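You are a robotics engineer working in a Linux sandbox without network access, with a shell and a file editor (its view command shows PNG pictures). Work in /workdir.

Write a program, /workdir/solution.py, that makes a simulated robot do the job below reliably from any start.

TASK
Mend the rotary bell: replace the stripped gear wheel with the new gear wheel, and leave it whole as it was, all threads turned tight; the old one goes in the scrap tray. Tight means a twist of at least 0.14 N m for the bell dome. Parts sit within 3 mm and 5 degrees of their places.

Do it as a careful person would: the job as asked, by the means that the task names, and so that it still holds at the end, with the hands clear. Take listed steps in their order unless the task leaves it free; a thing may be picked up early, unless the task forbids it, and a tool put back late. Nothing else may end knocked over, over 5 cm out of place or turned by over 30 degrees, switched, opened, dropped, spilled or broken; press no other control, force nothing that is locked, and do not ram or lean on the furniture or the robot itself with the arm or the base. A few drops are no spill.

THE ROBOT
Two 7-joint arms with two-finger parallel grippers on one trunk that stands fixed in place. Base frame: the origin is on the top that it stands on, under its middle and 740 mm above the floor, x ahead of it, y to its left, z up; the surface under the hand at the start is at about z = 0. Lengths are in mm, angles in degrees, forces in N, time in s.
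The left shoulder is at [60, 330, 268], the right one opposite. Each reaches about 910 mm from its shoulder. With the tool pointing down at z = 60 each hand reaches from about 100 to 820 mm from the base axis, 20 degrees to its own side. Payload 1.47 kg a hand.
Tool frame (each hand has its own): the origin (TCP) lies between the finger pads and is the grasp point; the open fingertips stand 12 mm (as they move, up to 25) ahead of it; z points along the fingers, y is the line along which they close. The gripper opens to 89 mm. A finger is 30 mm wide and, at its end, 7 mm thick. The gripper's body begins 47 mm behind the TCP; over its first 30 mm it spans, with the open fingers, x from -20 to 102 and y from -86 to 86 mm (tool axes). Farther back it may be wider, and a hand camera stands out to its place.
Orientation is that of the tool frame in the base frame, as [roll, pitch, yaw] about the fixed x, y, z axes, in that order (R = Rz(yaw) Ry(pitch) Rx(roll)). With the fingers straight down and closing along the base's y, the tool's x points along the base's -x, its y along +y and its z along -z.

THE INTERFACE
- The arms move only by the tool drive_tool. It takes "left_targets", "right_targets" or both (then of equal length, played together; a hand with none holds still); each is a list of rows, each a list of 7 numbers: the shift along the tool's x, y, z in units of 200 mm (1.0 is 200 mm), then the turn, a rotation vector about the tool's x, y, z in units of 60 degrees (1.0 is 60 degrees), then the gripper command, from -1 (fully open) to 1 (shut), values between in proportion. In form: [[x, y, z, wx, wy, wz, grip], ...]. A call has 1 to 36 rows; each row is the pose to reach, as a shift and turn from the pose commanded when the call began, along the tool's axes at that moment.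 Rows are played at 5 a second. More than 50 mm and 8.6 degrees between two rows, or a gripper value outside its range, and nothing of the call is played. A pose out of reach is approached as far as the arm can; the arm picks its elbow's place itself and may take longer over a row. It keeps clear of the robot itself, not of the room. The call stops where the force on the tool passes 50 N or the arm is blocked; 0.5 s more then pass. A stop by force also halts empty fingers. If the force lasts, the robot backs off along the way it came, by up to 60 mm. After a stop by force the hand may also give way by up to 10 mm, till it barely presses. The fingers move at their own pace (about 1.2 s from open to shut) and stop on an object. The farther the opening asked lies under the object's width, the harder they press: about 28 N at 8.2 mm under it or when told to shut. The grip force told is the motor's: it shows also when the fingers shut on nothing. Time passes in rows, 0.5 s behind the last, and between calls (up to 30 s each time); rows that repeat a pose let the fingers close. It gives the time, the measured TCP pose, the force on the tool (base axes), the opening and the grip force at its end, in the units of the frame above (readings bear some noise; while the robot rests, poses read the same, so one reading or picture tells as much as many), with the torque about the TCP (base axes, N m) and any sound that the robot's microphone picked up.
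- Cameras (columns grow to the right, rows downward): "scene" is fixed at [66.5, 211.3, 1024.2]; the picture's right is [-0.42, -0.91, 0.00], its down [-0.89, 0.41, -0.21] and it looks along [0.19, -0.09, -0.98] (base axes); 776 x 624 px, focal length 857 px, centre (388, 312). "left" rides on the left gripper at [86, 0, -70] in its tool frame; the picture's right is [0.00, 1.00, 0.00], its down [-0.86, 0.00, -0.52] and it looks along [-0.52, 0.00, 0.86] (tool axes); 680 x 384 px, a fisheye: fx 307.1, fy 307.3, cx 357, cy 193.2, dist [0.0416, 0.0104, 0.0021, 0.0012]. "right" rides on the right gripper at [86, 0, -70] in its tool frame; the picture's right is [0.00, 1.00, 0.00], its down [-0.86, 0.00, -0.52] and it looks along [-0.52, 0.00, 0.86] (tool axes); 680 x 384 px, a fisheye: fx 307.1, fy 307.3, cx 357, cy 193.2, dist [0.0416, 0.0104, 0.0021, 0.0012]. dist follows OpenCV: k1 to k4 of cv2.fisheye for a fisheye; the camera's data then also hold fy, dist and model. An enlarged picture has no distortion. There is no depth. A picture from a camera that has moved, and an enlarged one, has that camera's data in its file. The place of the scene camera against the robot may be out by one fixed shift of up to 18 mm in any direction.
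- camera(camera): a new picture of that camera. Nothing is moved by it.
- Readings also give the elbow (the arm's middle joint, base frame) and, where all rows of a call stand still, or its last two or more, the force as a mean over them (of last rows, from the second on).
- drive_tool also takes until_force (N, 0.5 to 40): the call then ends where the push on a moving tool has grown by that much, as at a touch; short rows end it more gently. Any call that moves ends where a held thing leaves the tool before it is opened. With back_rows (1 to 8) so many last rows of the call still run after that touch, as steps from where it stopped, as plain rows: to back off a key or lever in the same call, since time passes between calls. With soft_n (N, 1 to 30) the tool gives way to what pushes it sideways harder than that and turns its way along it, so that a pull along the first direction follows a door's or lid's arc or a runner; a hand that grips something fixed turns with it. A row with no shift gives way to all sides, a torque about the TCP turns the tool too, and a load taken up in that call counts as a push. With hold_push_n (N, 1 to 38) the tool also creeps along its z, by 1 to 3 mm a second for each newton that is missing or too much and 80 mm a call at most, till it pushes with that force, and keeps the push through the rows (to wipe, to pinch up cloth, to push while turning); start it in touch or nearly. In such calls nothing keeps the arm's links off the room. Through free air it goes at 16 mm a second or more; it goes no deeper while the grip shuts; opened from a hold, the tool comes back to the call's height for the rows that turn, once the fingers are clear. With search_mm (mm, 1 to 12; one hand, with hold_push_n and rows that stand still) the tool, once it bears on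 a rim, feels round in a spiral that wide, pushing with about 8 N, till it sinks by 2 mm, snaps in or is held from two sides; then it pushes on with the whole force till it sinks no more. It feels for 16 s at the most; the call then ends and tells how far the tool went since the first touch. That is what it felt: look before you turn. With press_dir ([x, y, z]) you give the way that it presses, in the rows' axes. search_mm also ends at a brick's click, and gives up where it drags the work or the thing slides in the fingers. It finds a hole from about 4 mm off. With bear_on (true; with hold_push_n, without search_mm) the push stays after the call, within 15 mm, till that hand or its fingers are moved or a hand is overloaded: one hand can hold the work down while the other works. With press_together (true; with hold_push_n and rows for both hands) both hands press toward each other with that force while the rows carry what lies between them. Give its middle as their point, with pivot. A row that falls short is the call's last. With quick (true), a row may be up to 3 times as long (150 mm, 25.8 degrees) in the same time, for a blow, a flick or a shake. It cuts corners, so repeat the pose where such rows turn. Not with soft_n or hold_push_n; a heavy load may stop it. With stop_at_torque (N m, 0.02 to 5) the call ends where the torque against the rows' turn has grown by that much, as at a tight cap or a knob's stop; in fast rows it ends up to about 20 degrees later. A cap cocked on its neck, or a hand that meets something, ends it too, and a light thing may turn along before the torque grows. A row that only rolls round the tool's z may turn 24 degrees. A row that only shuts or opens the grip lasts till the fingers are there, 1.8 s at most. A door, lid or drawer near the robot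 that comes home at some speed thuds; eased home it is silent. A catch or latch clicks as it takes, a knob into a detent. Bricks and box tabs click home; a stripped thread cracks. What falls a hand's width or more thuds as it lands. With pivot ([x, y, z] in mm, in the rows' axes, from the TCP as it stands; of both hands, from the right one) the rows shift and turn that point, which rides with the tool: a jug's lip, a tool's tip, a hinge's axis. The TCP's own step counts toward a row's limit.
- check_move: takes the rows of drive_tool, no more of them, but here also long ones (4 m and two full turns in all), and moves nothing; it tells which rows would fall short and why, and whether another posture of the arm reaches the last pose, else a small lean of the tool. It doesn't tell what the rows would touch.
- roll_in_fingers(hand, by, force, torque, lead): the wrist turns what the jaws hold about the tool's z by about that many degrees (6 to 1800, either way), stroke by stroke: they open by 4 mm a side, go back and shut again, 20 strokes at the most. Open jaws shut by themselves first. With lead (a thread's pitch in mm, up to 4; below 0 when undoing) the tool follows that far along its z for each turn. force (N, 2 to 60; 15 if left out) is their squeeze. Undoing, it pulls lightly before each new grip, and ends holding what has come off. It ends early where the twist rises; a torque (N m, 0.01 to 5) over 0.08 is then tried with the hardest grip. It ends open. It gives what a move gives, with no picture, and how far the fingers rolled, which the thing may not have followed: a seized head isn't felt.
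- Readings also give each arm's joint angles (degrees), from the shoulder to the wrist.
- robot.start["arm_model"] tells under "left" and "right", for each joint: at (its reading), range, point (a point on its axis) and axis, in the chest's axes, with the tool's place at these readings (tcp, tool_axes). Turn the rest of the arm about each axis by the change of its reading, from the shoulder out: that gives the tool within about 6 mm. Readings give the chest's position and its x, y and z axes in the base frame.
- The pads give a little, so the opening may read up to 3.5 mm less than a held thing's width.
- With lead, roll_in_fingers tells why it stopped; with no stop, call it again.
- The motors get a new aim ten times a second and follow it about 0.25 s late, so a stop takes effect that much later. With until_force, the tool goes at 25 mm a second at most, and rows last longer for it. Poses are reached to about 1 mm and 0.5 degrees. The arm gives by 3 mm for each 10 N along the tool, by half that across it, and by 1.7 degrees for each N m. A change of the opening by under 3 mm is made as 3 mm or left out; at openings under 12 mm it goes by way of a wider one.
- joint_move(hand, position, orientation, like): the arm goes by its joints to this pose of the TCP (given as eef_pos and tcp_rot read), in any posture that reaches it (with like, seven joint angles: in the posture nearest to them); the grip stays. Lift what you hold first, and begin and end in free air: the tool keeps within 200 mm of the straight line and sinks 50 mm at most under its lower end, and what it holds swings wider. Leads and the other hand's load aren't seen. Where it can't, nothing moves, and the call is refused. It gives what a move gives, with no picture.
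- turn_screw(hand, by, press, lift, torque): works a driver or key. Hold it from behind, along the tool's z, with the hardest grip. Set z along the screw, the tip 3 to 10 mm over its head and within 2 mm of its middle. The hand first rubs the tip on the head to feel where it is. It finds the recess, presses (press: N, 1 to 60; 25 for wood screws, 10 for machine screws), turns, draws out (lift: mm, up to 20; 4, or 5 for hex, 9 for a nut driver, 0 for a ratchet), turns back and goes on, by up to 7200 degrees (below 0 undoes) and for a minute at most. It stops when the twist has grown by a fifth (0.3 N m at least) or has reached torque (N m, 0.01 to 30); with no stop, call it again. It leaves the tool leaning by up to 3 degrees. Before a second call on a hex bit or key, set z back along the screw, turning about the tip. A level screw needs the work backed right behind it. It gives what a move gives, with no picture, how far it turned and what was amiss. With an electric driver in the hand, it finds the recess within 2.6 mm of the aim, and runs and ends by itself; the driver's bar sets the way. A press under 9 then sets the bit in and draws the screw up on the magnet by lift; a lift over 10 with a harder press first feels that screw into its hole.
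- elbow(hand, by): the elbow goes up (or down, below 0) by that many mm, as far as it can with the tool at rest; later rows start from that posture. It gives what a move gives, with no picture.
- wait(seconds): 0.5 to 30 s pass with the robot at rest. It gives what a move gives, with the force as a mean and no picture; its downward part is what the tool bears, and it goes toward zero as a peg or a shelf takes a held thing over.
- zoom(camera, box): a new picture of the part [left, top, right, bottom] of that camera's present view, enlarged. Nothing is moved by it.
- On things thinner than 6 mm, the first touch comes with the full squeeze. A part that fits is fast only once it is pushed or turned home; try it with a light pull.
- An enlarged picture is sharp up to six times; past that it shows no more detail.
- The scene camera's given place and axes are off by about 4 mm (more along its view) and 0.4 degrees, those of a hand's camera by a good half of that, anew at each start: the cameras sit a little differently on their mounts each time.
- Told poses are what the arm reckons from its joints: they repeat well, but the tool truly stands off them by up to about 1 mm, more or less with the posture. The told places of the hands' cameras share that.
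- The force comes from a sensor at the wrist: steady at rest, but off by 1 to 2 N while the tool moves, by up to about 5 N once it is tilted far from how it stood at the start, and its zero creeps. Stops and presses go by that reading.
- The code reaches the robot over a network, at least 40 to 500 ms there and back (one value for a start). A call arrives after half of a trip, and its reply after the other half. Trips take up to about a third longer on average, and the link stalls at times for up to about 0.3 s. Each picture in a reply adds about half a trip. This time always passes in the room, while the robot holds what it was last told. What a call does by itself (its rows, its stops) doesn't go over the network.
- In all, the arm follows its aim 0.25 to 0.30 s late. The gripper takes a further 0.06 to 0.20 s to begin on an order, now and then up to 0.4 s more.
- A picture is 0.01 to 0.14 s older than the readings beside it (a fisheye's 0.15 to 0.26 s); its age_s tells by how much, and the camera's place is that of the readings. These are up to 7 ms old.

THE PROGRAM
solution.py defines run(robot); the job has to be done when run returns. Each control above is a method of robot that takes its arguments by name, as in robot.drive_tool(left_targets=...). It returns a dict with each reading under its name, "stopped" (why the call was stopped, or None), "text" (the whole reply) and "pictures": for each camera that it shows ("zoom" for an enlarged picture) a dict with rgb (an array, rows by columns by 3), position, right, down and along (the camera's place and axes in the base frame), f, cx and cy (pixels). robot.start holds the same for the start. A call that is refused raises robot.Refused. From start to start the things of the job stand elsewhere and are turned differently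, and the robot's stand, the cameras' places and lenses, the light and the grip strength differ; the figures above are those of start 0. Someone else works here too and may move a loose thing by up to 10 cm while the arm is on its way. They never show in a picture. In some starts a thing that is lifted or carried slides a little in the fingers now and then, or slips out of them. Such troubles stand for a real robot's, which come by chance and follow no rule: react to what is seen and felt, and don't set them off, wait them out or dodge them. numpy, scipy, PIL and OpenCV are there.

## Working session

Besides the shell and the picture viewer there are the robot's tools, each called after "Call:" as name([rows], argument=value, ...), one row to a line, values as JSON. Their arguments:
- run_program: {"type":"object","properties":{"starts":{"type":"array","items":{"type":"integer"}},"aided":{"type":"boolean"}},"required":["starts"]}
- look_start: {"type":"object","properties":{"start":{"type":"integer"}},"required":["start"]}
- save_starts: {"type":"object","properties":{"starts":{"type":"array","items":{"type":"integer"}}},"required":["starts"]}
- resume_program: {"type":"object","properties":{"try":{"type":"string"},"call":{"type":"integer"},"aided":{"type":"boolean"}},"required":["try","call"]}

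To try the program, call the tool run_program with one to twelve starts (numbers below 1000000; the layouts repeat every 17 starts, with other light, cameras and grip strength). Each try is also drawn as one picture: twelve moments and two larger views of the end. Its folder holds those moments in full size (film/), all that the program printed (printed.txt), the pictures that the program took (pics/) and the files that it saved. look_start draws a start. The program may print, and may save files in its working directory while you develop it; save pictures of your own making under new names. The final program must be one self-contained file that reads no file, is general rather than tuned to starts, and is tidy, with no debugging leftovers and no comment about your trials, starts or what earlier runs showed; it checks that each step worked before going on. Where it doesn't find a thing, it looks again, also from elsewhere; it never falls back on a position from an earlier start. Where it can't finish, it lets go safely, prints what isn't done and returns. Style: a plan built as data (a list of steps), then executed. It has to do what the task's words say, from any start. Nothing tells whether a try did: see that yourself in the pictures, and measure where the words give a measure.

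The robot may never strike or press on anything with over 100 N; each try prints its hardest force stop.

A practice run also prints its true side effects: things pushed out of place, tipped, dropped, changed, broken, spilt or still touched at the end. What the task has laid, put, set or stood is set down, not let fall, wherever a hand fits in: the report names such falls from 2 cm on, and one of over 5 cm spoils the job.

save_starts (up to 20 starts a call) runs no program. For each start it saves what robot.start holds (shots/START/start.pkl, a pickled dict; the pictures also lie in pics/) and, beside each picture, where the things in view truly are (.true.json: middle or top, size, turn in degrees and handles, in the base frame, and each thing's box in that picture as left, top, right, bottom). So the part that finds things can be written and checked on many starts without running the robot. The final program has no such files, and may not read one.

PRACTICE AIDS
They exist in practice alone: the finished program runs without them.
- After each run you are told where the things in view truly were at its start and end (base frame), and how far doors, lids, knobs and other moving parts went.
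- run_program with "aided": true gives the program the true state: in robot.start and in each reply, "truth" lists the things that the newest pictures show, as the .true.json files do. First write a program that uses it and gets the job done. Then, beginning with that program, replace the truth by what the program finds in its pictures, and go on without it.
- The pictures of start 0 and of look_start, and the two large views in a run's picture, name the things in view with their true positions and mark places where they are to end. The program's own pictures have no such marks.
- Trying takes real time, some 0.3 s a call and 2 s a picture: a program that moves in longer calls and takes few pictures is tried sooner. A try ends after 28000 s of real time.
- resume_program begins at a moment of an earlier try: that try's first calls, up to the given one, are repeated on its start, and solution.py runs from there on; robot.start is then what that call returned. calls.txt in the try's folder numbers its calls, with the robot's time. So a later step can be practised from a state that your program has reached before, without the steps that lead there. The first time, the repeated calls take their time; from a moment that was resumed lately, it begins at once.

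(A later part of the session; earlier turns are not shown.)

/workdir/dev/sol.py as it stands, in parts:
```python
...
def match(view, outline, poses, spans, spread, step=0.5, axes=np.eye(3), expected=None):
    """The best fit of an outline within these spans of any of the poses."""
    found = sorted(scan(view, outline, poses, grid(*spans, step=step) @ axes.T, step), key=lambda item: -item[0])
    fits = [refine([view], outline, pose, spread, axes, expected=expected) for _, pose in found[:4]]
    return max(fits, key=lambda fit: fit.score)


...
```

Call:
run_program(starts=[2,3,4,5,6,7,8,9,10,11,12,13], aided=true)

```text
start 2: the program ran to its end; ended at 603 s after 302 calls; force stops 0; side effects: none; picture: runs/023_start2/film.png
truly, at the start (base frame, mm): new gear wheel middle [184.0, 115.0, 6.0], turned -156.0 degrees; bell dome middle [318.0, 170.0, 74.0], turned -90.0 degrees; bell scrap top [205.0, 33.0, 4.0], turned 166.0 degrees; thumb lever middle [296.0, 186.0, 56.0], turned to -0.0 degrees (shut 0.0, open 24.0); pedal ball race middle [328.0, 700.0, 23.0], turned -90.0 degrees; bell parts board middle [388.0, 340.0, 10.0], turned -90.0 degrees; pedal ball race middle [265.0, 693.0, 23.0], turned -90.0 degrees; blue plug middle [387.0, -138.0, 6.0], turned 90.0 degrees; scrap tray middle [205.0, 33.0, 13.0], turned 166.0 degrees; bell leaflet middle [577.0, 280.0, 133.0], turned -81.0 degrees; pedal reflector middle [328.0, 770.0, 40.0], turned -90.0 degrees; blue lead middle [288.0, -170.0, 3.0]; blue plug middle [387.0, -202.0, 6.0], turned 90.0 degrees; pedal parts board middle [293.0, 755.0, 13.0], turned -90.0 degrees; pedal reflector middle [328.0, 820.0, 40.0], turned 90.0 degrees; end plate middle [263.0, 785.0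, 24.0], turned -90.0 degrees
truly, at the end (base frame, mm): new gear wheel middle [318.0, 156.0, 61.0], turned -146.0 degrees; retaining collar middle [318.0, 170.0, 75.0], turned -117.0 degrees; bell dome middle [318.0, 170.0, 74.0], turned 82.0 degrees; stripped gear wheel middle [204.0, 32.0, 10.0], turned -83.0 degrees; bell scrap top [205.0, 33.0, 4.0], turned 166.0 degrees; thumb lever middle [296.0, 186.0, 56.0], turned to -0.0 degrees (shut 0.0, open 24.0); scrap tray middle [205.0, 33.0, 13.0], turned 166.0 degrees; bell parts board middle [388.0, 339.0, 10.0], turned -90.0 degrees; bell leaflet middle [577.0, 280.0, 133.0], turned -81.0 degrees; white plug middle [387.0, -357.0, 6.0], turned 90.0 degrees; blue plug middle [387.0, -138.0, 6.0], turned 90.0 degrees; black lead middle [288.0, -280.0, 3.0]; black plug middle [387.0, -312.0, 6.0], turned 90.0 degrees; blue lead middle [288.0, -170.0, 3.0]; black plug middle [387.0, -248.0, 6.0], turned 90.0 degrees
truly, parts that move: thumb lever turns from 0 (shut) to 24 (open) degrees: -0 at the start, -0 to -0 on the way, -0 at the end
[302] The bell is mended.
calls 302 t 602.8

start 3: the program ran to its end; ended at 542 s after 310 calls; force stops 0; side effects: none; picture: runs/023_start3/film.png
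truly, at the start (base frame, mm): new gear wheel middle [103.0, -21.0, 6.0], turned 50.0 degrees; bell dome middle [268.0, 70.0, 74.0], turned -90.0 degrees; bell scrap top [328.0, -100.0, 4.0], turned -90.0 degrees; scrap tray middle [328.0, -100.0, 13.0], turned -90.0 degrees; blue plug middle [337.0, -238.0, 6.0], turned 90.0 degrees; thumb lever middle [246.0, 86.0, 56.0], turned to -0.0 degrees (shut 0.0, open 24.0); blue plug middle [337.0, -302.0, 6.0], turned 90.0 degrees; bell leaflet middle [551.0, 98.0, 133.0], turned -88.0 degrees; bell parts board middle [338.0, 240.0, 10.0], turned -90.0 degrees; blue lead middle [238.0, -270.0, 3.0]; black plug middle [337.0, -348.0, 6.0], turned 90.0 degrees; black plug middle [337.0, -412.0, 6.0], turned 90.0 degrees; black lead middle [238.0, -380.0, 3.0]; white plug middle [337.0, -457.0, 6.0], turned 90.0 degrees
truly, at the end (base frame, mm): new gear wheel middle [268.0, 55.0, 61.0], turned 7.0 degrees; bell striker middle [268.0, 70.0, 64.0], turned -90.0 degrees; retaining collar middle [268.0, 70.0, 75.0], turned -85.0 degrees; bell dome middle [268.0, 70.0, 74.0], turned -73.0 degrees; stripped gear wheel middle [329.0, -100.0, 10.0], turned -14.0 degrees; bell scrap top [328.0, -100.0, 4.0], turned -90.0 degrees; thumb lever middle [246.0, 86.0, 56.0], turned to -0.0 degrees (shut 0.0, open 24.0); scrap tray middle [328.0, -100.0, 13.0], turned -90.0 degrees; bell parts board middle [338.0, 239.0, 10.0], turned -90.0 degrees; bell leaflet middle [551.0, 98.0, 133.0], turned -88.0 degrees; white plug middle [337.0, -457.0, 6.0], turned 90.0 degrees; black plug middle [337.0, -412.0, 6.0], turned 90.0 degrees; black lead middle [238.0, -380.0, 3.0]; black plug middle [337.0, -348.0, 6.0], turned 90.0 degrees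; blue plug middle [337.0, -302.0, 6.0], turned 90.0 degrees; blue plug middle [337.0, -238.0, 6.0], turned 90.0 degrees
truly, parts that move: thumb lever turns from 0 (shut) to 24 (open) degrees: -0 at the start, -0 to -0 on the way, -0 at the end
[310] The bell is mended.
calls 310 t 541.5

start 4: the program ran to its end; ended at 1076 s after 349 calls; force stops 0; side effects: none; picture: runs/023_start4/film.png
truly, at the start (base frame, mm): new gear wheel middle [224.0, 12.0, 6.0], turned -27.0 degrees; bell dome middle [318.0, 20.0, 74.0], turned -90.0 degrees; bell scrap top [393.0, -22.0, 4.0], turned -85.0 degrees; bell leaflet middle [577.0, 124.0, 133.0], turned -92.0 degrees; bell parts board middle [388.0, 190.0, 10.0], turned -90.0 degrees; thumb lever middle [296.0, 36.0, 56.0], turned to -0.0 degrees (shut 0.0, open 24.0); blue plug middle [387.0, -288.0, 6.0], turned 90.0 degrees; scrap tray middle [393.0, -22.0, 13.0], turned -85.0 degrees; blue lead middle [288.0, -320.0, 3.0]; blue plug middle [387.0, -352.0, 6.0], turned 90.0 degrees; black plug middle [387.0, -398.0, 6.0], turned 90.0 degrees; pedal ball race middle [328.0, 550.0, 23.0], turned -90.0 degrees; black lead middle [288.0, -430.0, 3.0]; pedal ball race middle [265.0, 543.0, 23.0], turned -90.0 degrees; black plug middle [387.0, -462.0, 6.0], turned 90.0 degrees
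truly, at the end (base frame, mm): new gear wheel middle [318.0, 6.0, 61.0], turned 49.0 degrees; bell dome middle [318.0, 20.0, 74.0], turned 35.0 degrees; stripped gear wheel middle [394.0, -22.0, 10.0], turned -75.0 degrees; bell scrap top [393.0, -22.0, 4.0], turned -85.0 degrees; thumb lever middle [296.0, 36.0, 56.0], turned to -0.0 degrees (shut 0.0, open 24.0); scrap tray middle [393.0, -22.0, 13.0], turned -85.0 degrees; bell parts board middle [388.0, 190.0, 10.0], turned -90.0 degrees; bell leaflet middle [577.0, 124.0, 133.0], turned -92.0 degrees; black lead middle [288.0, -430.0, 3.0]; white plug middle [387.0, -507.0, 6.0], turned 90.0 degrees; black plug middle [387.0, -462.0, 6.0], turned 90.0 degrees; black plug middle [387.0, -398.0, 6.0], turned 90.0 degrees; blue lead middle [288.0, -320.0, 3.0]; blue plug middle [387.0, -352.0, 6.0], turned 90.0 degrees; blue plug middle [387.0, -288.0, 6.0], turned 90.0 degrees
truly, parts that move: thumb lever turns from 0 (shut) to 24 (open) degrees: -0 at the start, -0 to -0 on the way, -0 at the end
[47] unscrew the dome and set it aside: the dome does not come off its thread
[301] start the dome on its thread: the part slipped out of the fingers
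[349] The bell is mended.
calls 349 t 1075.6

start 5: the program ran to its end; ended at 667 s after 339 calls; force stops 0; side effects: none; picture: runs/023_start5/film.png
truly, at the start (base frame, mm): new gear wheel middle [340.0, -18.0, 6.0], turned 114.0 degrees; bell dome middle [268.0, 70.0, 74.0], turned -90.0 degrees; bell scrap top [213.0, -90.0, 4.0], turned 144.0 degrees; blue plug middle [337.0, -238.0, 6.0], turned 90.0 degrees; bell leaflet middle [546.0, 29.0, 133.0], turned -93.0 degrees; scrap tray middle [213.0, -90.0, 13.0], turned 144.0 degrees; blue plug middle [337.0, -302.0, 6.0], turned 90.0 degrees; bell parts board middle [338.0, 240.0, 10.0], turned -90.0 degrees; blue lead middle [238.0, -270.0, 3.0]; thumb lever middle [246.0, 86.0, 56.0], turned to -0.0 degrees (shut 0.0, open 24.0); black plug middle [337.0, -348.0, 6.0], turned 90.0 degrees; black plug middle [337.0, -412.0, 6.0], turned 90.0 degrees; black lead middle [238.0, -380.0, 3.0]; white plug middle [337.0, -457.0, 6.0], turned 90.0 degrees
truly, at the end (base frame, mm): new gear wheel middle [268.0, 55.0, 61.0], turned 104.0 degrees; bell dome middle [268.0, 70.0, 74.0], turned 143.0 degrees; stripped gear wheel middle [214.0, -97.0, 10.0], turned -119.0 degrees; bell scrap top [213.0, -90.0, 4.0], turned 144.0 degrees; thumb lever middle [246.0, 86.0, 56.0], turned to -0.0 degrees (shut 0.0, open 24.0); scrap tray middle [213.0, -90.0, 13.0], turned 144.0 degrees; bell parts board middle [338.0, 239.0, 10.0], turned -90.0 degrees; bell leaflet middle [546.0, 29.0, 133.0], turned -93.0 degrees; white plug middle [337.0, -457.0, 6.0], turned 90.0 degrees; black plug middle [337.0, -412.0, 6.0], turned 90.0 degrees; black lead middle [238.0, -380.0, 3.0]; black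 plug middle [337.0, -348.0, 6.0], turned 90.0 degrees; blue plug middle [337.0, -302.0, 6.0], turned 90.0 degrees; blue plug middle [337.0, -238.0, 6.0], turned 90.0 degrees; blue lead middle [238.0, -270.0, 3.0]
truly, parts that move: thumb lever turns from 0 (shut) to 24 (open) degrees: -0 at the start, -0 to -0 on the way, -0 at the end
[271] snap the collar home: the collar has not snapped into its groove
[339] The bell is mended.
calls 339 t 666.8

start 6: the program ran to its end; ended at 625 s after 326 calls; force stops 0; side effects: none; picture: runs/023_start6/film.png
truly, at the start (base frame, mm): new gear wheel middle [265.0, -40.0, 6.0], turned 26.0 degrees; bell dome middle [268.0, 170.0, 74.0], turned -90.0 degrees; bell scrap top [145.0, -14.0, 4.0], turned -96.0 degrees; bell leaflet middle [554.0, 225.0, 133.0], turned -88.0 degrees; bell parts board middle [338.0, 340.0, 10.0], turned -90.0 degrees; thumb lever middle [246.0, 186.0, 56.0], turned to -0.0 degrees (shut 0.0, open 24.0); blue plug middle [337.0, -138.0, 6.0], turned 90.0 degrees; pedal ball race middle [278.0, 700.0, 23.0], turned -90.0 degrees; blue plug middle [337.0, -202.0, 6.0], turned 90.0 degrees; blue lead middle [238.0, -170.0, 3.0]; scrap tray middle [145.0, -14.0, 13.0], turned -96.0 degrees
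truly, at the end (base frame, mm): new gear wheel middle [268.0, 155.0, 61.0], turned 20.0 degrees; bell dome middle [268.0, 170.0, 74.0], turned 121.0 degrees; stripped gear wheel middle [146.0, -17.0, 10.0], turned -15.0 degrees; bell scrap top [145.0, -14.0, 4.0], turned -96.0 degrees; thumb lever middle [246.0, 186.0, 56.0], turned to -0.0 degrees (shut 0.0, open 24.0); bell parts board middle [338.0, 339.0, 10.0], turned -90.0 degrees; scrap tray middle [145.0, -14.0, 13.0], turned -96.0 degrees; bell leaflet middle [554.0, 225.0, 133.0], turned -88.0 degrees; white plug middle [337.0, -357.0, 6.0], turned 90.0 degrees; black plug middle [337.0, -312.0, 6.0], turned 90.0 degrees; blue plug middle [337.0, -138.0, 6.0], turned 90.0 degrees; black lead middle [237.0, -280.0, 3.0]; blue lead middle [238.0, -170.0, 3.0]; black plug middle [337.0, -248.0, 6.0], turned 90.0 degrees; blue plug middle [337.0, -202.0, 6.0], turned 90.0 degrees
truly, parts that move: thumb lever turns from 0 (shut) to 24 (open) degrees: -0 at the start, -0 to -0 on the way, -0 at the end
[326] The bell is mended.
calls 326 t 624.7

start 7: the program ran to its end; ended at 929 s after 339 calls; force stops 0; side effects: none; picture: runs/023_start7/film.png
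truly, at the start (base frame, mm): new gear wheel middle [376.0, -73.0, 6.0], turned 9.0 degrees; bell dome middle [318.0, 20.0, 74.0], turned -90.0 degrees; bell scrap top [187.0, -157.0, 4.0], turned 50.0 degrees; bell leaflet middle [550.0, 69.0, 133.0], turned -93.0 degrees; bell parts board middle [388.0, 190.0, 10.0], turned -90.0 degrees; thumb lever middle [296.0, 36.0, 56.0], turned to -0.0 degrees (shut 0.0, open 24.0); blue plug middle [387.0, -288.0, 6.0], turned 90.0 degrees; scrap tray middle [187.0, -157.0, 13.0], turned 50.0 degrees; blue lead middle [288.0, -320.0, 3.0]; blue plug middle [387.0, -352.0, 6.0], turned 90.0 degrees; black plug middle [387.0, -398.0, 6.0], turned 90.0 degrees
truly, at the end (base frame, mm): new gear wheel middle [318.0, 5.0, 61.0], turned 7.0 degrees; bell dome middle [318.0, 20.0, 74.0], turned 101.0 degrees; stripped gear wheel middle [185.0, -162.0, 10.0], turned -46.0 degrees; bell scrap top [187.0, -157.0, 4.0], turned 50.0 degrees; thumb lever middle [296.0, 36.0, 56.0], turned to -0.0 degrees (shut 0.0, open 24.0); bell leaflet middle [550.0, 69.0, 133.0], turned -93.0 degrees; bell parts board middle [388.0, 189.0, 10.0], turned -89.0 degrees; scrap tray middle [187.0, -157.0, 13.0], turned 50.0 degrees; black lead middle [287.0, -430.0, 3.0]; white plug middle [387.0, -507.0, 6.0], turned 90.0 degrees; black plug middle [387.0, -462.0, 6.0], turned 90.0 degrees; black plug middle [387.0, -398.0, 6.0], turned 90.0 degrees; blue lead middle [288.0, -320.0, 3.0]; blue plug middle [387.0, -352.0, 6.0], turned 90.0 degrees; blue plug middle [387.0, -288.0, 6.0], turned 90.0 degrees
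truly, parts that move: thumb lever turns from 0 (shut) to 24 (open) degrees: -0 at the start, -0 to -0 on the way, -0 at the end
[339] The bell is mended.
calls 339 t 928.4

start 8: the program ran to its end; ended at 480 s after 263 calls; force stops 0; side effects: none; picture: runs/023_start8/film.png
truly, at the start (base frame, mm): new gear wheel middle [218.0, 23.0, 6.0], turned 6.0 degrees; bell dome middle [318.0, 120.0, 74.0], turned -90.0 degrees; bell scrap top [261.0, -98.0, 4.0], turned -61.0 degrees; thumb lever middle [296.0, 136.0, 56.0], turned to -0.0 degrees (shut 0.0, open 24.0); bell leaflet middle [576.0, 208.0, 133.0], turned -96.0 degrees; bell parts board middle [388.0, 290.0, 10.0], turned -90.0 degrees; blue plug middle [387.0, -188.0, 6.0], turned 90.0 degrees; scrap tray middle [261.0, -98.0, 13.0], turned -61.0 degrees; blue plug middle [387.0, -252.0, 6.0], turned 90.0 degrees; blue lead middle [288.0, -220.0, 3.0]; black plug middle [387.0, -298.0, 6.0], turned 90.0 degrees; black lead middle [287.0, -330.0, 3.0]; black plug middle [387.0, -362.0, 6.0], turned 90.0 degrees; white plug middle [387.0, -407.0, 6.0], turned 90.0 degrees
truly, at the end (base frame, mm): new gear wheel middle [218.0, 23.0, 6.0], turned 6.0 degrees; bell striker middle [318.0, 120.0, 64.0], turned -90.0 degrees; retaining collar middle [388.0, 291.0, 16.0], turned 43.0 degrees; bell dome middle [209.0, 120.0, 14.0], turned 89.0 degrees; stripped gear wheel middle [318.0, 105.0, 61.0], turned -90.0 degrees; bell scrap top [261.0, -98.0, 4.0], turned -61.0 degrees; thumb lever middle [296.0, 136.0, 56.0], turned to -0.0 degrees (shut 0.0, open 24.0); bell parts board middle [388.0, 290.0, 10.0], turned -90.0 degrees; white plug middle [387.0, -407.0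, 6.0], turned 90.0 degrees; bell leaflet middle [576.0, 208.0, 133.0], turned -96.0 degrees; black lead middle [287.0, -330.0, 3.0]; black plug middle [387.0, -362.0, 6.0], turned 90.0 degrees; scrap tray middle [261.0, -98.0, 13.0], turned -61.0 degrees; black plug middle [387.0, -298.0, 6.0], turned 90.0 degrees; blue plug middle [387.0, -252.0, 6.0], turned 90.0 degrees; blue lead middle [288.0, -220.0, 3.0]
truly, parts that move: thumb lever turns from 0 (shut) to 24 (open) degrees: -0 at the start, -0 to -0 on the way, -0 at the end
[92] put the collar on its peg: the part slipped out of the fingers
[128] put the collar on its peg: the retaining collar is not where it was seen
[166] put the collar on its peg: the retaining collar is not where it was seen
[223] put the collar on its peg: the retaining collar is nowhere to be seen
[263] put the collar on its peg: the retaining collar is not where it was seen
[263] Not done: put the collar on its peg; put the striker on its peg; measure the gear's pin; put the stripped gear wheel in the scrap tray; fit the new gear wheel; put the striker back; put the collar back; snap the collar home; start the dome on its thread; turn the dome tight; take the hand clear
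calls 263 t 478.6

start 9: the program ran to its end; ended at 619 s after 331 calls; force stops 0; side effects: none; picture: runs/023_start9/film.png
truly, at the start (base frame, mm): new gear wheel middle [330.0, -8.0, 6.0], turned 180.0 degrees; bell dome middle [318.0, 120.0, 74.0], turned -90.0 degrees; bell scrap top [409.0, 97.0, 4.0], turned 92.0 degrees; thumb lever middle [296.0, 136.0, 56.0], turned to -0.0 degrees (shut 0.0, open 24.0); scrap tray middle [409.0, 97.0, 13.0], turned 92.0 degrees; blue plug middle [387.0, -188.0, 6.0], turned 90.0 degrees; bell leaflet middle [613.0, 100.0, 133.0], turned -89.0 degrees; bell parts board middle [388.0, 290.0, 10.0], turned -90.0 degrees; blue plug middle [387.0, -252.0, 6.0], turned 90.0 degrees; blue lead middle [288.0, -220.0, 3.0]; black plug middle [387.0, -298.0, 6.0], turned 90.0 degrees; pedal ball race middle [328.0, 650.0, 23.0], turned -90.0 degrees; black lead middle [288.0, -330.0, 3.0]; black plug middle [387.0, -362.0, 6.0], turned 90.0 degrees; pedal ball race middle [265.0, 643.0, 23.0], turned -90.0 degrees; pedal reflector middle [328.0, 720.0, 40.0], turned -90.0 degrees
truly, at the end (base frame, mm): new gear wheel middle [318.0, 105.0, 61.0], turned -173.0 degrees; bell dome middle [318.0, 120.0, 74.0], turned 173.0 degrees; stripped gear wheel middle [408.0, 96.0, 10.0], turned 0.0 degrees; bell scrap top [409.0, 97.0, 4.0], turned 92.0 degrees; thumb lever middle [296.0, 136.0, 56.0], turned to -0.0 degrees (shut 0.0, open 24.0); scrap tray middle [409.0, 97.0, 13.0], turned 92.0 degrees; bell parts board middle [389.0, 289.0, 10.0], turned -90.0 degrees; bell leaflet middle [613.0, 100.0, 133.0], turned -89.0 degrees; white plug middle [387.0, -407.0, 6.0], turned 90.0 degrees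; black lead middle [288.0, -330.0, 3.0]; black plug middle [387.0, -362.0, 6.0], turned 90.0 degrees; blue plug middle [387.0, -188.0, 6.0], turned 90.0 degrees; black plug middle [387.0, -298.0, 6.0], turned 90.0 degrees; blue lead middle [288.0, -220.0, 3.0]; blue plug middle [387.0, -252.0, 6.0], turned 90.0 degrees
truly, parts that move: thumb lever turns from 0 (shut) to 24 (open) degrees: -0 at the start, -0 to -0 on the way, -0 at the end
[331] The bell is mended.
calls 331 t 618.5

start 10: the program ran to its end; ended at 955 s after 335 calls; force stops 1, the hardest at 50 N; side effects: none; picture: runs/023_start10/film.png
truly, at the start (base frame, mm): new gear wheel middle [166.0, 13.0, 6.0], turned -169.0 degrees; bell dome middle [268.0, 120.0, 74.0], turned -90.0 degrees; bell scrap top [331.0, -14.0, 4.0], turned -32.0 degrees; scrap tray middle [331.0, -14.0, 13.0], turned -32.0 degrees; bell leaflet middle [556.0, 148.0, 133.0], turned -95.0 degrees; blue plug middle [337.0, -188.0, 6.0], turned 90.0 degrees; thumb lever middle [246.0, 136.0, 56.0], turned to -0.0 degrees (shut 0.0, open 24.0); bell parts board middle [338.0, 290.0, 10.0], turned -90.0 degrees; blue plug middle [337.0, -252.0, 6.0], turned 90.0 degrees; blue lead middle [238.0, -220.0, 3.0]; black plug middle [337.0, -298.0, 6.0], turned 90.0 degrees
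truly, at the end (base frame, mm): new gear wheel middle [268.0, 105.0, 61.0], turned -173.0 degrees; bell striker middle [268.0, 120.0, 64.0], turned -90.0 degrees; retaining collar middle [268.0, 120.0, 75.0], turned -93.0 degrees; bell dome middle [268.0, 120.0, 74.0], turned -152.0 degrees; stripped gear wheel middle [331.0, -15.0, 10.0], turned -61.0 degrees; bell scrap top [331.0, -14.0, 4.0], turned -32.0 degrees; thumb lever middle [246.0, 136.0, 56.0], turned to -0.0 degrees (shut 0.0, open 24.0); scrap tray middle [331.0, -14.0, 13.0], turned -32.0 degrees; bell parts board middle [338.0, 289.0, 10.0], turned -90.0 degrees; bell leaflet middle [556.0, 148.0, 133.0], turned -95.0 degrees; white plug middle [337.0, -407.0, 6.0], turned 90.0 degrees; black plug middle [337.0, -362.0, 6.0], turned 90.0 degrees; black lead middle [238.0, -330.0, 3.0]; black plug middle [337.0, -298.0, 6.0], turned 90.0 degrees; blue plug middle [337.0, -188.0, 6.0], turned 90.0 degrees; blue lead middle [238.0, -220.0, 3.0]
truly, parts that move: thumb lever turns from 0 (shut) to 24 (open) degrees: -0 at the start, -0 to -0 on the way, -0 at the end
[50] unscrew the dome and set it aside: the dome does not come off its thread
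[335] The bell is mended.
calls 335 t 955.3

start 11: the program ran to its end; ended at 1081 s after 368 calls; force stops 0; side effects: none; picture: runs/023_start11/film.png
truly, at the start (base frame, mm): new gear wheel middle [350.0, -137.0, 6.0], turned -29.0 degrees; bell dome middle [318.0, -30.0, 74.0], turned -90.0 degrees; bell scrap top [412.0, -8.0, 4.0], turned -166.0 degrees; blue plug middle [387.0, -338.0, 6.0], turned 90.0 degrees; blue plug middle [387.0, -402.0, 6.0], turned 90.0 degrees; blue lead middle [288.0, -370.0, 3.0]; thumb lever middle [296.0, -14.0, 56.0], turned to -0.0 degrees (shut 0.0, open 24.0); black plug middle [387.0, -448.0, 6.0], turned 90.0 degrees; bell parts board middle [388.0, 140.0, 10.0], turned -90.0 degrees; black lead middle [288.0, -480.0, 3.0]; scrap tray middle [412.0, -8.0, 13.0], turned -166.0 degrees; black plug middle [387.0, -512.0, 6.0], turned 90.0 degrees; bell leaflet middle [608.0, -25.0, 133.0], turned -94.0 degrees; white plug middle [387.0, -557.0, 6.0], turned 90.0 degrees
truly, at the end (base frame, mm): new gear wheel middle [318.0, -44.0, 61.0], turned -34.0 degrees; bell dome middle [318.0, -30.0, 74.0], turned -141.0 degrees; stripped gear wheel middle [412.0, -8.0, 10.0], turned -75.0 degrees; bell scrap top [412.0, -8.0, 4.0], turned -166.0 degrees; thumb lever middle [296.0, -14.0, 56.0], turned to -0.0 degrees (shut 0.0, open 24.0); scrap tray middle [412.0, -8.0, 13.0], turned -166.0 degrees; bell parts board middle [388.0, 140.0, 10.0], turned -90.0 degrees; bell leaflet middle [608.0, -25.0, 133.0], turned -94.0 degrees; black lead middle [288.0, -480.0, 3.0]; black plug middle [387.0, -512.0, 6.0], turned 90.0 degrees; black plug middle [387.0, -448.0, 6.0], turned 90.0 degrees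; blue lead middle [288.0, -370.0, 3.0]; white plug middle [387.0, -557.0, 6.0], turned 90.0 degrees; blue plug middle [387.0, -402.0, 6.0], turned 90.0 degrees; blue plug middle [387.0, -338.0, 6.0], turned 90.0 degrees
truly, parts that move: thumb lever turns from 0 (shut) to 24 (open) degrees: -0 at the start, -0 to -0 on the way, -0 at the end
[38] unscrew the dome and set it aside: the dome does not come off its thread
[64] unscrew the dome and set it aside: the bell dome is not seen on the table
[294] snap the collar home: the collar has not snapped into its groove
[368] The bell is mended.
calls 368 t 1080.5

start 12: the program ran to its end; ended at 726 s after 360 calls; force stops 0; side effects: none; picture: runs/023_start12/film.png
truly, at the start (base frame, mm): new gear wheel middle [251.0, 101.0, 6.0], turned 35.0 degrees; bell dome middle [318.0, 120.0, 74.0], turned -90.0 degrees; bell scrap top [370.0, -3.0, 4.0], turned -58.0 degrees; scrap tray middle [370.0, -3.0, 13.0], turned -58.0 degrees; blue plug middle [387.0, -188.0, 6.0], turned 90.0 degrees; thumb lever middle [296.0, 136.0, 56.0], turned to -0.0 degrees (shut 0.0, open 24.0); bell parts board middle [388.0, 290.0, 10.0], turned -90.0 degrees; bell leaflet middle [612.0, 111.0, 133.0], turned -93.0 degrees; blue plug middle [387.0, -252.0, 6.0], turned 90.0 degrees; blue lead middle [288.0, -220.0, 3.0]; pedal ball race middle [328.0, 650.0, 23.0], turned -90.0 degrees; black plug middle [387.0, -298.0, 6.0], turned 90.0 degrees; pedal ball race middle [265.0, 643.0, 23.0], turned -90.0 degrees; pedal reflector middle [328.0, 720.0, 40.0], turned -90.0 degrees; black lead middle [288.0, -330.0, 3.0]; black plug middle [387.0, -362.0, 6.0], turned 90.0 degrees
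truly, at the end (base frame, mm): new gear wheel middle [318.0, 106.0, 61.0], turned 118.0 degrees; bell dome middle [318.0, 120.0, 74.0], turned -28.0 degrees; stripped gear wheel middle [371.0, -1.0, 10.0], turned -45.0 degrees; bell scrap top [370.0, -3.0, 4.0], turned -58.0 degrees; thumb lever middle [296.0, 136.0, 56.0], turned to -0.0 degrees (shut 0.0, open 24.0); scrap tray middle [370.0, -3.0, 13.0], turned -58.0 degrees; bell parts board middle [388.0, 290.0, 10.0], turned -90.0 degrees; bell leaflet middle [612.0, 111.0, 133.0], turned -93.0 degrees; white plug middle [387.0, -407.0, 6.0], turned 90.0 degrees; black lead middle [288.0, -330.0, 3.0]; black plug middle [387.0, -362.0, 6.0], turned 90.0 degrees; blue plug middle [387.0, -188.0, 6.0], turned 90.0 degrees; black plug middle [387.0, -298.0, 6.0], turned 90.0 degrees; blue lead middle [288.0, -220.0, 3.0]; blue plug middle [387.0, -252.0, 6.0], turned 90.0 degrees
truly, parts that move: thumb lever turns from 0 (shut) to 24 (open) degrees: -0 at the start, -0 to -0 on the way, -0 at the end
[268] snap the collar home: the collar has not snapped into its groove
[294] snap the collar home: the collar has not snapped into its groove
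[360] The bell is mended.
calls 360 t 725.7

start 13: the program ran to its end; ended at 226 s after 218 calls; force stops 0; side effects: none; picture: runs/023_start13/film.png
truly, at the start (base frame, mm): new gear wheel middle [171.0, 39.0, 6.0], turned 118.0 degrees; bell dome middle [318.0, 70.0, 74.0], turned -90.0 degrees; bell scrap top [365.0, -69.0, 4.0], turned -34.0 degrees; scrap tray middle [365.0, -69.0, 13.0], turned -34.0 degrees; bell parts board middle [388.0, 240.0, 10.0], turned -90.0 degrees; thumb lever middle [296.0, 86.0, 56.0], turned to -0.0 degrees (shut 0.0, open 24.0); blue plug middle [387.0, -238.0, 6.0], turned 90.0 degrees; bell leaflet middle [615.0, 80.0, 133.0], turned -90.0 degrees; blue lead middle [288.0, -270.0, 3.0]; blue plug middle [387.0, -302.0, 6.0], turned 90.0 degrees; black plug middle [387.0, -348.0, 6.0], turned 90.0 degrees; black lead middle [288.0, -380.0, 3.0]; black plug middle [387.0, -412.0, 6.0], turned 90.0 degrees; pedal ball race middle [328.0, 600.0, 23.0], turned -90.0 degrees
truly, at the end (base frame, mm): new gear wheel middle [171.0, 39.0, 6.0], turned 118.0 degrees; bell dome middle [318.0, 70.0, 74.0], turned -90.0 degrees; bell scrap top [365.0, -69.0, 4.0], turned -34.0 degrees; scrap tray middle [365.0, -69.0, 13.0], turned -34.0 degrees; blue plug middle [387.0, -238.0, 6.0], turned 90.0 degrees; blue lead middle [288.0, -270.0, 3.0]; blue plug middle [387.0, -302.0, 6.0], turned 90.0 degrees; black plug middle [387.0, -348.0, 6.0], turned 90.0 degrees; thumb lever middle [296.0, 86.0, 56.0], turned to -0.0 degrees (shut 0.0, open 24.0); black lead middle [288.0, -380.0, 3.0]; white plug middle [387.0, -457.0, 6.0], turned 90.0 degrees; black plug middle [387.0, -412.0, 6.0], turned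 90.0 degrees; bell leaflet middle [615.0, 80.0, 133.0], turned -90.0 degrees
truly, parts that move: thumb lever turns from 0 (shut) to 24 (open) degrees: -0 at the start, -0 to -0 on the way, -0 at the end
[48] find the things: the bell, the board, the tray and the new gear wheel are not all in sight
[90] find the things: the bell, the board, the tray and the new gear wheel are not all in sight
[132] find the things: the bell, the board, the tray and the new gear wheel are not all in sight
[175] find the things: the bell, the board, the tray and the new gear wheel are not all in sight
[218] find the things: the bell, the board, the tray and the new gear wheel are not all in sight
[218] Not done: find the things; measure the bell; unscrew the dome and set it aside; measure the opened bell; put the collar on its peg; put the striker on its peg; measure the gear's pin; put the stripped gear wheel in the scrap tray; fit the new gear wheel; put the striker back; put the collar back; snap the collar home; start the dome on its thread; turn the dome tight; take the hand clear
calls 218 t 224.0
```

```bash
cd /workdir; cat > dev/lg.sh <<'EOF'
#!/bin/bash
# lg.sh RUN FROM TO [WIDTH] [T] : compact log of calls FROM..TO (T keeps the truth)
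awk -v a=$2 -v b=$3 '{ if (match($0,/^\[[0-9]+/)) n=substr($0,2,RLENGTH-1)+0; if (n>=a && n<=b) print }' /workdir/runs/$1/log.txt | if [ -n "$5" ]; then cat; else grep -v TRUTH; fi | sed -E 's/ t=[0-9.]+\]/]/; s/>move>drive/>mv/; s/set_down>//; s/rot \[[^]]*, ([-0-9.]+)\]/yaw \1/; s/close_view zoom/z/; s/ +/ /g; s/_outline//; s/\{.until_force.: /{uf /' | grep -v '>z$' | grep -v STATE | cut -c1-${4:-200}
EOF
for s in 2 3 4 7 10 11; do echo "--- $s"; grep -E "unscrew_dome|TRUTH bell dome" runs/023_start$s/log.txt | sed -E "s/pick_up>unscrew_dome>roll 0 \{'hand': 'left', 'by': -1800, //; s/'lead': -0.8\}//" | head -16 | cut -c1-260; done
```

```text
--- 2
[1 t=0]       TRUTH bell dome [318.0, 170.0, 74.0] -90.0 0
[40 t=120.6] 'force': 30,  pos [318.0, 170.0, 88.4] rot [-179.8, -0.3, 170.4] F [-0.1, 0.0, -0.2] Tz 0.0 op 72.0 0.1 ['fingers rolled: -980.0', 'strokes: 6']
[40 t=120.6]       TRUTH bell dome [318.0, 170.0, 76.0] 171.0 0
[41 t=152.8] 'force': 30,  pos [318.0, 169.9, 94.7] rot [-179.7, -0.1, 170.6] F [0.7, 0.1, -0.6] Tz 0.01 op 58.0 27.4 ['fingers rolled: -360.0', 'strokes: 3', 'stopped: it has come off its thread and is still held']
[41 t=152.8]       TRUTH bell dome [318.0, 170.0, 81.0] 171.0 1
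[42 t=153.7]       TRUTH bell dome [317.0, 170.0, 81.0] 171.0 1
[43 t=155.7]       TRUTH bell dome [318.0, 170.0, 95.0] 171.0 1
[44 t=157.0]       TRUTH bell dome [318.0, 170.0, 128.0] 171.0 1
[45 t=159.5]       TRUTH bell dome [319.0, 170.0, 128.0] 1.0 0
[46 t=161.3]       TRUTH bell dome [318.0, 170.0, 128.0] -90.0 1
[47 t=163.4]       TRUTH bell dome [423.0, 66.0, 128.0] -90.0 1
[49 t=168.9]       TRUTH bell dome [422.0, 66.0, 27.0] -90.0 1
[50 t=172.0]       TRUTH bell dome [422.0, 66.0, 14.0] -90.0 0
[266 t=481.3]       TRUTH bell dome [422.0, 65.0, 22.0] -90.0 0
[267 t=483.5]       TRUTH bell dome [422.0, 66.0, 132.0] -90.0 0
[268 t=485.2]       TRUTH bell dome [318.0, 170.0, 132.0] -90.0 0
--- 3
[1 t=0]       TRUTH bell dome [268.0, 70.0, 74.0] -90.0 0
[36 t=106.5] 'force': 30,  pos [268.2, 70.1, 88.1] rot [-179.6, 0.0, 150.6] F [0.0, -0.2, 0.2] Tz -0.01 op 72.0 0.1 ['fingers rolled: -960.0', 'strokes: 6']
[36 t=106.5]       TRUTH bell dome [268.0, 70.0, 76.0] 150.0 0
[37 t=124.2] 'force': 30,  pos [268.3, 70.3, 93.0] rot [-179.8, 0.2, 150.6] F [0.0, 0.1, -0.2] Tz -0.01 op 58.0 26.9 ['fingers rolled: -180.0', 'strokes: 2', 'stopped: it has come off its thread and is still held']
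[37 t=124.2]       TRUTH bell dome [268.0, 71.0, 81.0] -30.0 0
[39 t=126.7]       TRUTH bell dome [268.0, 70.0, 94.0] -30.0 0
[40 t=127.9]       TRUTH bell dome [268.0, 71.0, 130.0] -30.0 0
[41 t=130.3]       TRUTH bell dome [268.0, 71.0, 130.0] 160.0 0
[42 t=131.7]       TRUTH bell dome [268.0, 70.0, 130.0] 89.0 0
[43 t=133.5]       TRUTH bell dome [194.0, -65.0, 130.0] 89.0 1
[45 t=138.8]       TRUTH bell dome [194.0, -64.0, 27.0] 89.0 0
[46 t=141.7]       TRUTH bell dome [195.0, -65.0, 14.0] 89.0 0
[274 t=427.4]       TRUTH bell dome [195.0, -65.0, 22.0] 89.0 0
[275 t=429.3]       TRUTH bell dome [194.0, -65.0, 132.0] 89.0 0
[276 t=430.9]       TRUTH bell dome [269.0, 71.0, 131.0] 89.0 0
[277 t=433.3]       TRUTH bell dome [269.0, 70.0, 131.0] -101.0 0
--- 4
[1 t=0]       TRUTH bell dome [318.0, 20.0, 74.0] -90.0 0
[43 t=135.3] 'force': 30,  pos [318.4, 20.4, 86.5] rot [-179.8, 0.3, 99.9] F [-0.4, -0.4, -0.5] Tz 0.02 op 72.1 0.0 ['fingers rolled: -910.0', 'strokes: 6']
[43 t=135.3]       TRUTH bell dome [318.0, 20.0, 76.0] 100.0 0
[44 t=201.0] 'force': 30,  pos [318.1, 20.8, 88.6] rot [179.9, 0.5, 99.7] F [-0.6, -0.6, -0.1] Tz 0.01 op 72.1 0.1 ['fingers rolled: -720.0', 'strokes: 5']
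[45 t=276.4] 'force': 45,  pos [318.2, 20.8, 91.0] rot [179.3, -0.8, -2.3] F [-0.7, -0.1, -0.3] Tz 0.01 op 72.4 0.0 ['fingers rolled: -620.0', 'strokes: 6']
[45 t=276.4]       TRUTH bell dome [318.0, 20.0, 76.0] -38.0 0
[46 t=352.4] 'force': 60,  pos [318.3, 20.9, 93.6] rot [179.1, -1.3, -3.4] F [-0.8, -0.1, -0.8] Tz 0.0 op 71.0 0.0 ['fingers rolled: -541.0', 'strokes: 8']
[46 t=352.4]       TRUTH bell dome [318.0, 20.0, 76.0] 65.0 0
[47 t=380.9] 'force': 60,  pos [314.1, 23.5, 114.8] rot [179.1, -1.2, -19.1] F [-0.7, -0.1, 0.0] Tz 0.0 op 0.0 21.8 ['fingers rolled: -43.0', 'strokes: 2', 'stopped: the grip shut on nothing']
[47 t=380.9]       TRUTH bell dome [318.0, 20.0, 76.0] 68.0 0
[59 t=472.0] 'force': 30,  pos [318.7, 21.1, 87.8] rot [-179.8, 0.0, -110.8] F [-0.4, 0.2, -0.9] Tz -0.01 op 72.1 0.1 ['fingers rolled: -521.0', 'strokes: 8']
[59 t=472.0]       TRUTH bell dome [318.0, 20.0, 76.0] 108.0 0
[60 t=482.0] 'force': 30,  pos [318.9, 20.1, 93.6] rot [179.8, 0.0, 99.2] F [-0.3, 0.4, -1.1] Tz -0.01 op 57.7 27.0 ['fingers rolled: -210.0', 'strokes: 2', 'stopped: it has come off its thread and is still held']
[60 t=482.0]       TRUTH bell dome [318.0, 20.0, 82.0] -42.0 0
[62 t=485.5]       TRUTH bell dome [319.0, 20.0, 95.0] -42.0 0
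[63 t=487.2]       TRUTH bell dome [318.0, 21.0, 130.0] -42.0 0
--- 7
[1 t=0]       TRUTH bell dome [318.0, 20.0, 74.0] -90.0 0
[44 t=130.5] 'force': 30,  pos [317.8, 20.7, 85.9] rot [179.4, 0.0, 99.5] F [0.2, 0.1, -0.1] Tz 0.01 op 72.0 0.1 ['fingers rolled: -910.0', 'strokes: 6']
[44 t=130.5]       TRUTH bell dome [318.0, 20.0, 76.0] 99.0 0
[45 t=213.7] 'force': 30,  pos [317.5, 20.4, 90.0] rot [-179.7, -0.8, -1.8] F [0.0, 0.2, 0.0] Tz 0.02 op 72.0 0.1 ['fingers rolled: -621.0', 'strokes: 8']
[45 t=213.7]       TRUTH bell dome [318.0, 20.0, 76.0] -71.0 0
[46 t=285.8] 'force': 45,  pos [317.8, 20.0, 91.8] rot [-179.6, -0.7, -2.5] F [0.1, 0.0, 0.4] Tz 0.01 op 72.5 0.1 ['fingers rolled: -541.0', 'strokes: 8']
[46 t=285.8]       TRUTH bell dome [318.0, 20.0, 76.0] 31.0 0
[47 t=353.6] 'force': 60,  pos [317.8, 19.8, 93.0] rot [-179.4, -0.8, -3.2] F [0.0, 0.2, 0.4] Tz 0.01 op 70.8 0.0 ['fingers rolled: -361.0', 'strokes: 8']
[47 t=353.6]       TRUTH bell dome [318.0, 20.0, 76.0] -141.0 0
[48 t=384.4] 'force': 60,  pos [317.8, 19.8, 99.1] rot [179.0, -0.2, 96.4] F [0.1, 0.1, -0.3] Tz 0.01 op 57.2 27.2 ['fingers rolled: -281.0', 'strokes: 4', 'stopped: it has come off its thread and is still held']
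[48 t=384.4]       TRUTH bell dome [318.0, 20.0, 82.0] 42.0 1
[50 t=387.6]       TRUTH bell dome [318.0, 20.0, 95.0] 42.0 1
[51 t=389.2]       TRUTH bell dome [318.0, 20.0, 126.0] 42.0 1
[52 t=391.9]       TRUTH bell dome [318.0, 21.0, 125.0] -128.0 1
[53 t=393.0]       TRUTH bell dome [318.0, 20.0, 125.0] -145.0 1
[54 t=394.9]       TRUTH bell dome [206.0, 3.0, 125.0] -144.0 0
--- 10
[1 t=0]       TRUTH bell dome [268.0, 120.0, 74.0] -90.0 0
[46 t=117.6] 'force': 30,  pos [268.8, 119.7, 88.1] rot [-179.0, -0.1, 150.0] F [0.0, -0.2, 0.3] Tz -0.01 op 72.0 0.1 ['fingers rolled: -960.0', 'strokes: 6']
[46 t=117.6]       TRUTH bell dome [268.0, 120.0, 76.0] 150.0 0
[47 t=158.3] 'force': 30,  pos [268.0, 119.8, 89.1] rot [179.4, 1.1, 2.1] F [0.2, -0.5, 0.1] Tz 0.0 op 72.0 0.0 ['fingers rolled: -231.0', 'strokes: 4', 'stopped: it turns too hard, or the strokes slip, at about 0.93 N m']
[47 t=158.3]       TRUTH bell dome [268.0, 120.0, 76.0] -18.0 0
[48 t=225.3] 'force': 45,  pos [269.1, 119.6, 92.0] rot [179.6, 0.8, -4.9] F [0.3, -0.2, 0.1] Tz 0.01 op 71.5 0.1 ['fingers rolled: -414.0', 'strokes: 8']
[48 t=225.3]       TRUTH bell dome [268.0, 120.0, 76.0] -169.0 0
[49 t=288.8] 'force': 60,  pos [269.7, 119.7, 93.3] rot [178.6, 0.2, -44.3] F [0.0, -0.5, 0.3] Tz 0.0 op 71.5 0.0 ['fingers rolled: -322.0', 'strokes: 7']
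[49 t=288.8]       TRUTH bell dome [268.0, 120.0, 76.0] -82.0 0
[50 t=349.1] 'force': 60,  pos [270.7, 120.4, 115.5] rot [178.8, 0.7, -24.0] F [0.0, -0.5, 0.6] Tz 0.0 op 0.0 22.4 ['fingers rolled: -441.0', 'strokes: 6', 'stopped: the grip shut on nothing']
[50 t=349.1]       TRUTH bell dome [268.0, 120.0, 76.0] 100.0 0
[59 t=404.4] 'force': 30,  pos [267.1, 122.9, 89.5] rot [-179.3, -0.6, 118.4] F [-1.1, 0.7, 0.1] Tz -0.29 op 57.6 26.0 ['stops so far: 1, the hardest at 50 N', 'stopped: the force on the tool passed its limit at 50 N (the readings are from after the stop); the
[59 t=404.4]       TRUTH bell dome [268.0, 120.0, 76.0] 101.0 0
[60 t=479.5] 'force': 30,  pos [269.0, 119.6, 91.4] rot [180.0, 0.0, -0.1] F [0.0, -0.2, 0.2] Tz 0.01 op 72.0 0.0 ['stops so far: 1, the hardest at 50 N', 'fingers rolled: -483.0', 'strokes: 8']
[60 t=479.5]       TRUTH bell dome [268.0, 120.0, 76.0] -50.0 0
[61 t=526.0] 'force': 45,  pos [267.7, 119.7, 97.5] rot [-179.8, 0.6, 159.6] F [-0.1, -0.1, -0.6] Tz 0.01 op 58.0 26.8 ['stops so far: 1, the hardest at 50 N', 'fingers rolled: -576.0', 'strokes: 6', 'stopped: it has come off its thread and is still held']
--- 11
[1 t=0]       TRUTH bell dome [318.0, -30.0, 74.0] -90.0 0
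[34 t=111.3] 'force': 30,  pos [317.7, -29.9, 88.0] rot [179.8, 0.1, 100.2] F [0.1, -0.1, 0.3] Tz 0.01 op 72.0 0.1 ['fingers rolled: -910.0', 'strokes: 6']
[34 t=111.3]       TRUTH bell dome [318.0, -30.0, 76.0] 100.0 0
[35 t=176.7] 'force': 30,  pos [317.9, -29.7, 91.1] rot [179.8, -0.4, 99.9] F [0.4, -0.1, 0.5] Tz 0.01 op 72.0 0.1 ['fingers rolled: -720.0', 'strokes: 5']
[35 t=176.7]       TRUTH bell dome [318.0, -30.0, 76.0] 98.0 0
[36 t=247.4] 'force': 45,  pos [317.8, -29.8, 92.1] rot [-179.7, 0.0, -1.3] F [0.7, 0.3, 0.3] Tz 0.01 op 72.4 0.0 ['fingers rolled: -442.0', 'strokes: 7']
[36 t=247.4]       TRUTH bell dome [318.0, -30.0, 76.0] 102.0 0
[37 t=314.3] 'force': 60,  pos [318.1, -29.7, 93.0] rot [-179.1, 0.3, -2.6] F [0.5, 0.3, 0.3] Tz 0.0 op 72.0 0.0 ['fingers rolled: -361.0', 'strokes: 8']
[37 t=314.3]       TRUTH bell dome [318.0, -30.0, 76.0] -49.0 0
[38 t=361.4] 'force': 60,  pos [316.8, -32.2, 114.5] rot [-178.9, 0.2, -61.7] F [0.3, 0.2, 1.0] Tz 0.01 op 0.0 15.2 ['fingers rolled: -282.0', 'strokes: 4', 'stopped: the grip shut on nothing']
[38 t=361.4]       TRUTH bell dome [318.0, -30.0, 76.0] -137.0 0
[49 t=446.9] 'force': 30,  pos [318.0, -29.4, 89.7] rot [179.7, -0.1, 99.4] F [0.7, 0.4, 0.3] Tz 0.0 op 72.0 0.1 ['fingers rolled: -910.0', 'strokes: 6']
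[49 t=446.9]       TRUTH bell dome [318.0, -30.0, 76.0] 51.0 0
[50 t=514.7] 'force': 30,  pos [317.9, -30.1, 92.2] rot [-179.7, 0.3, -1.3] F [0.7, 0.6, 0.6] Tz 0.0 op 72.4 0.1 ['fingers rolled: -441.0', 'strokes: 7']
[50 t=514.7]       TRUTH bell dome [318.0, -30.0, 76.0] 56.0 0
[51 t=561.1] 'force': 45,  pos [317.4, -30.1, 98.2] rot [-179.9, 0.4, 98.8] F [0.7, 0.6, 0.0] Tz 0.0 op 58.0 26.6 ['fingers rolled: -461.0', 'strokes: 6', 'stopped: it has come off its thread and is still held']
```

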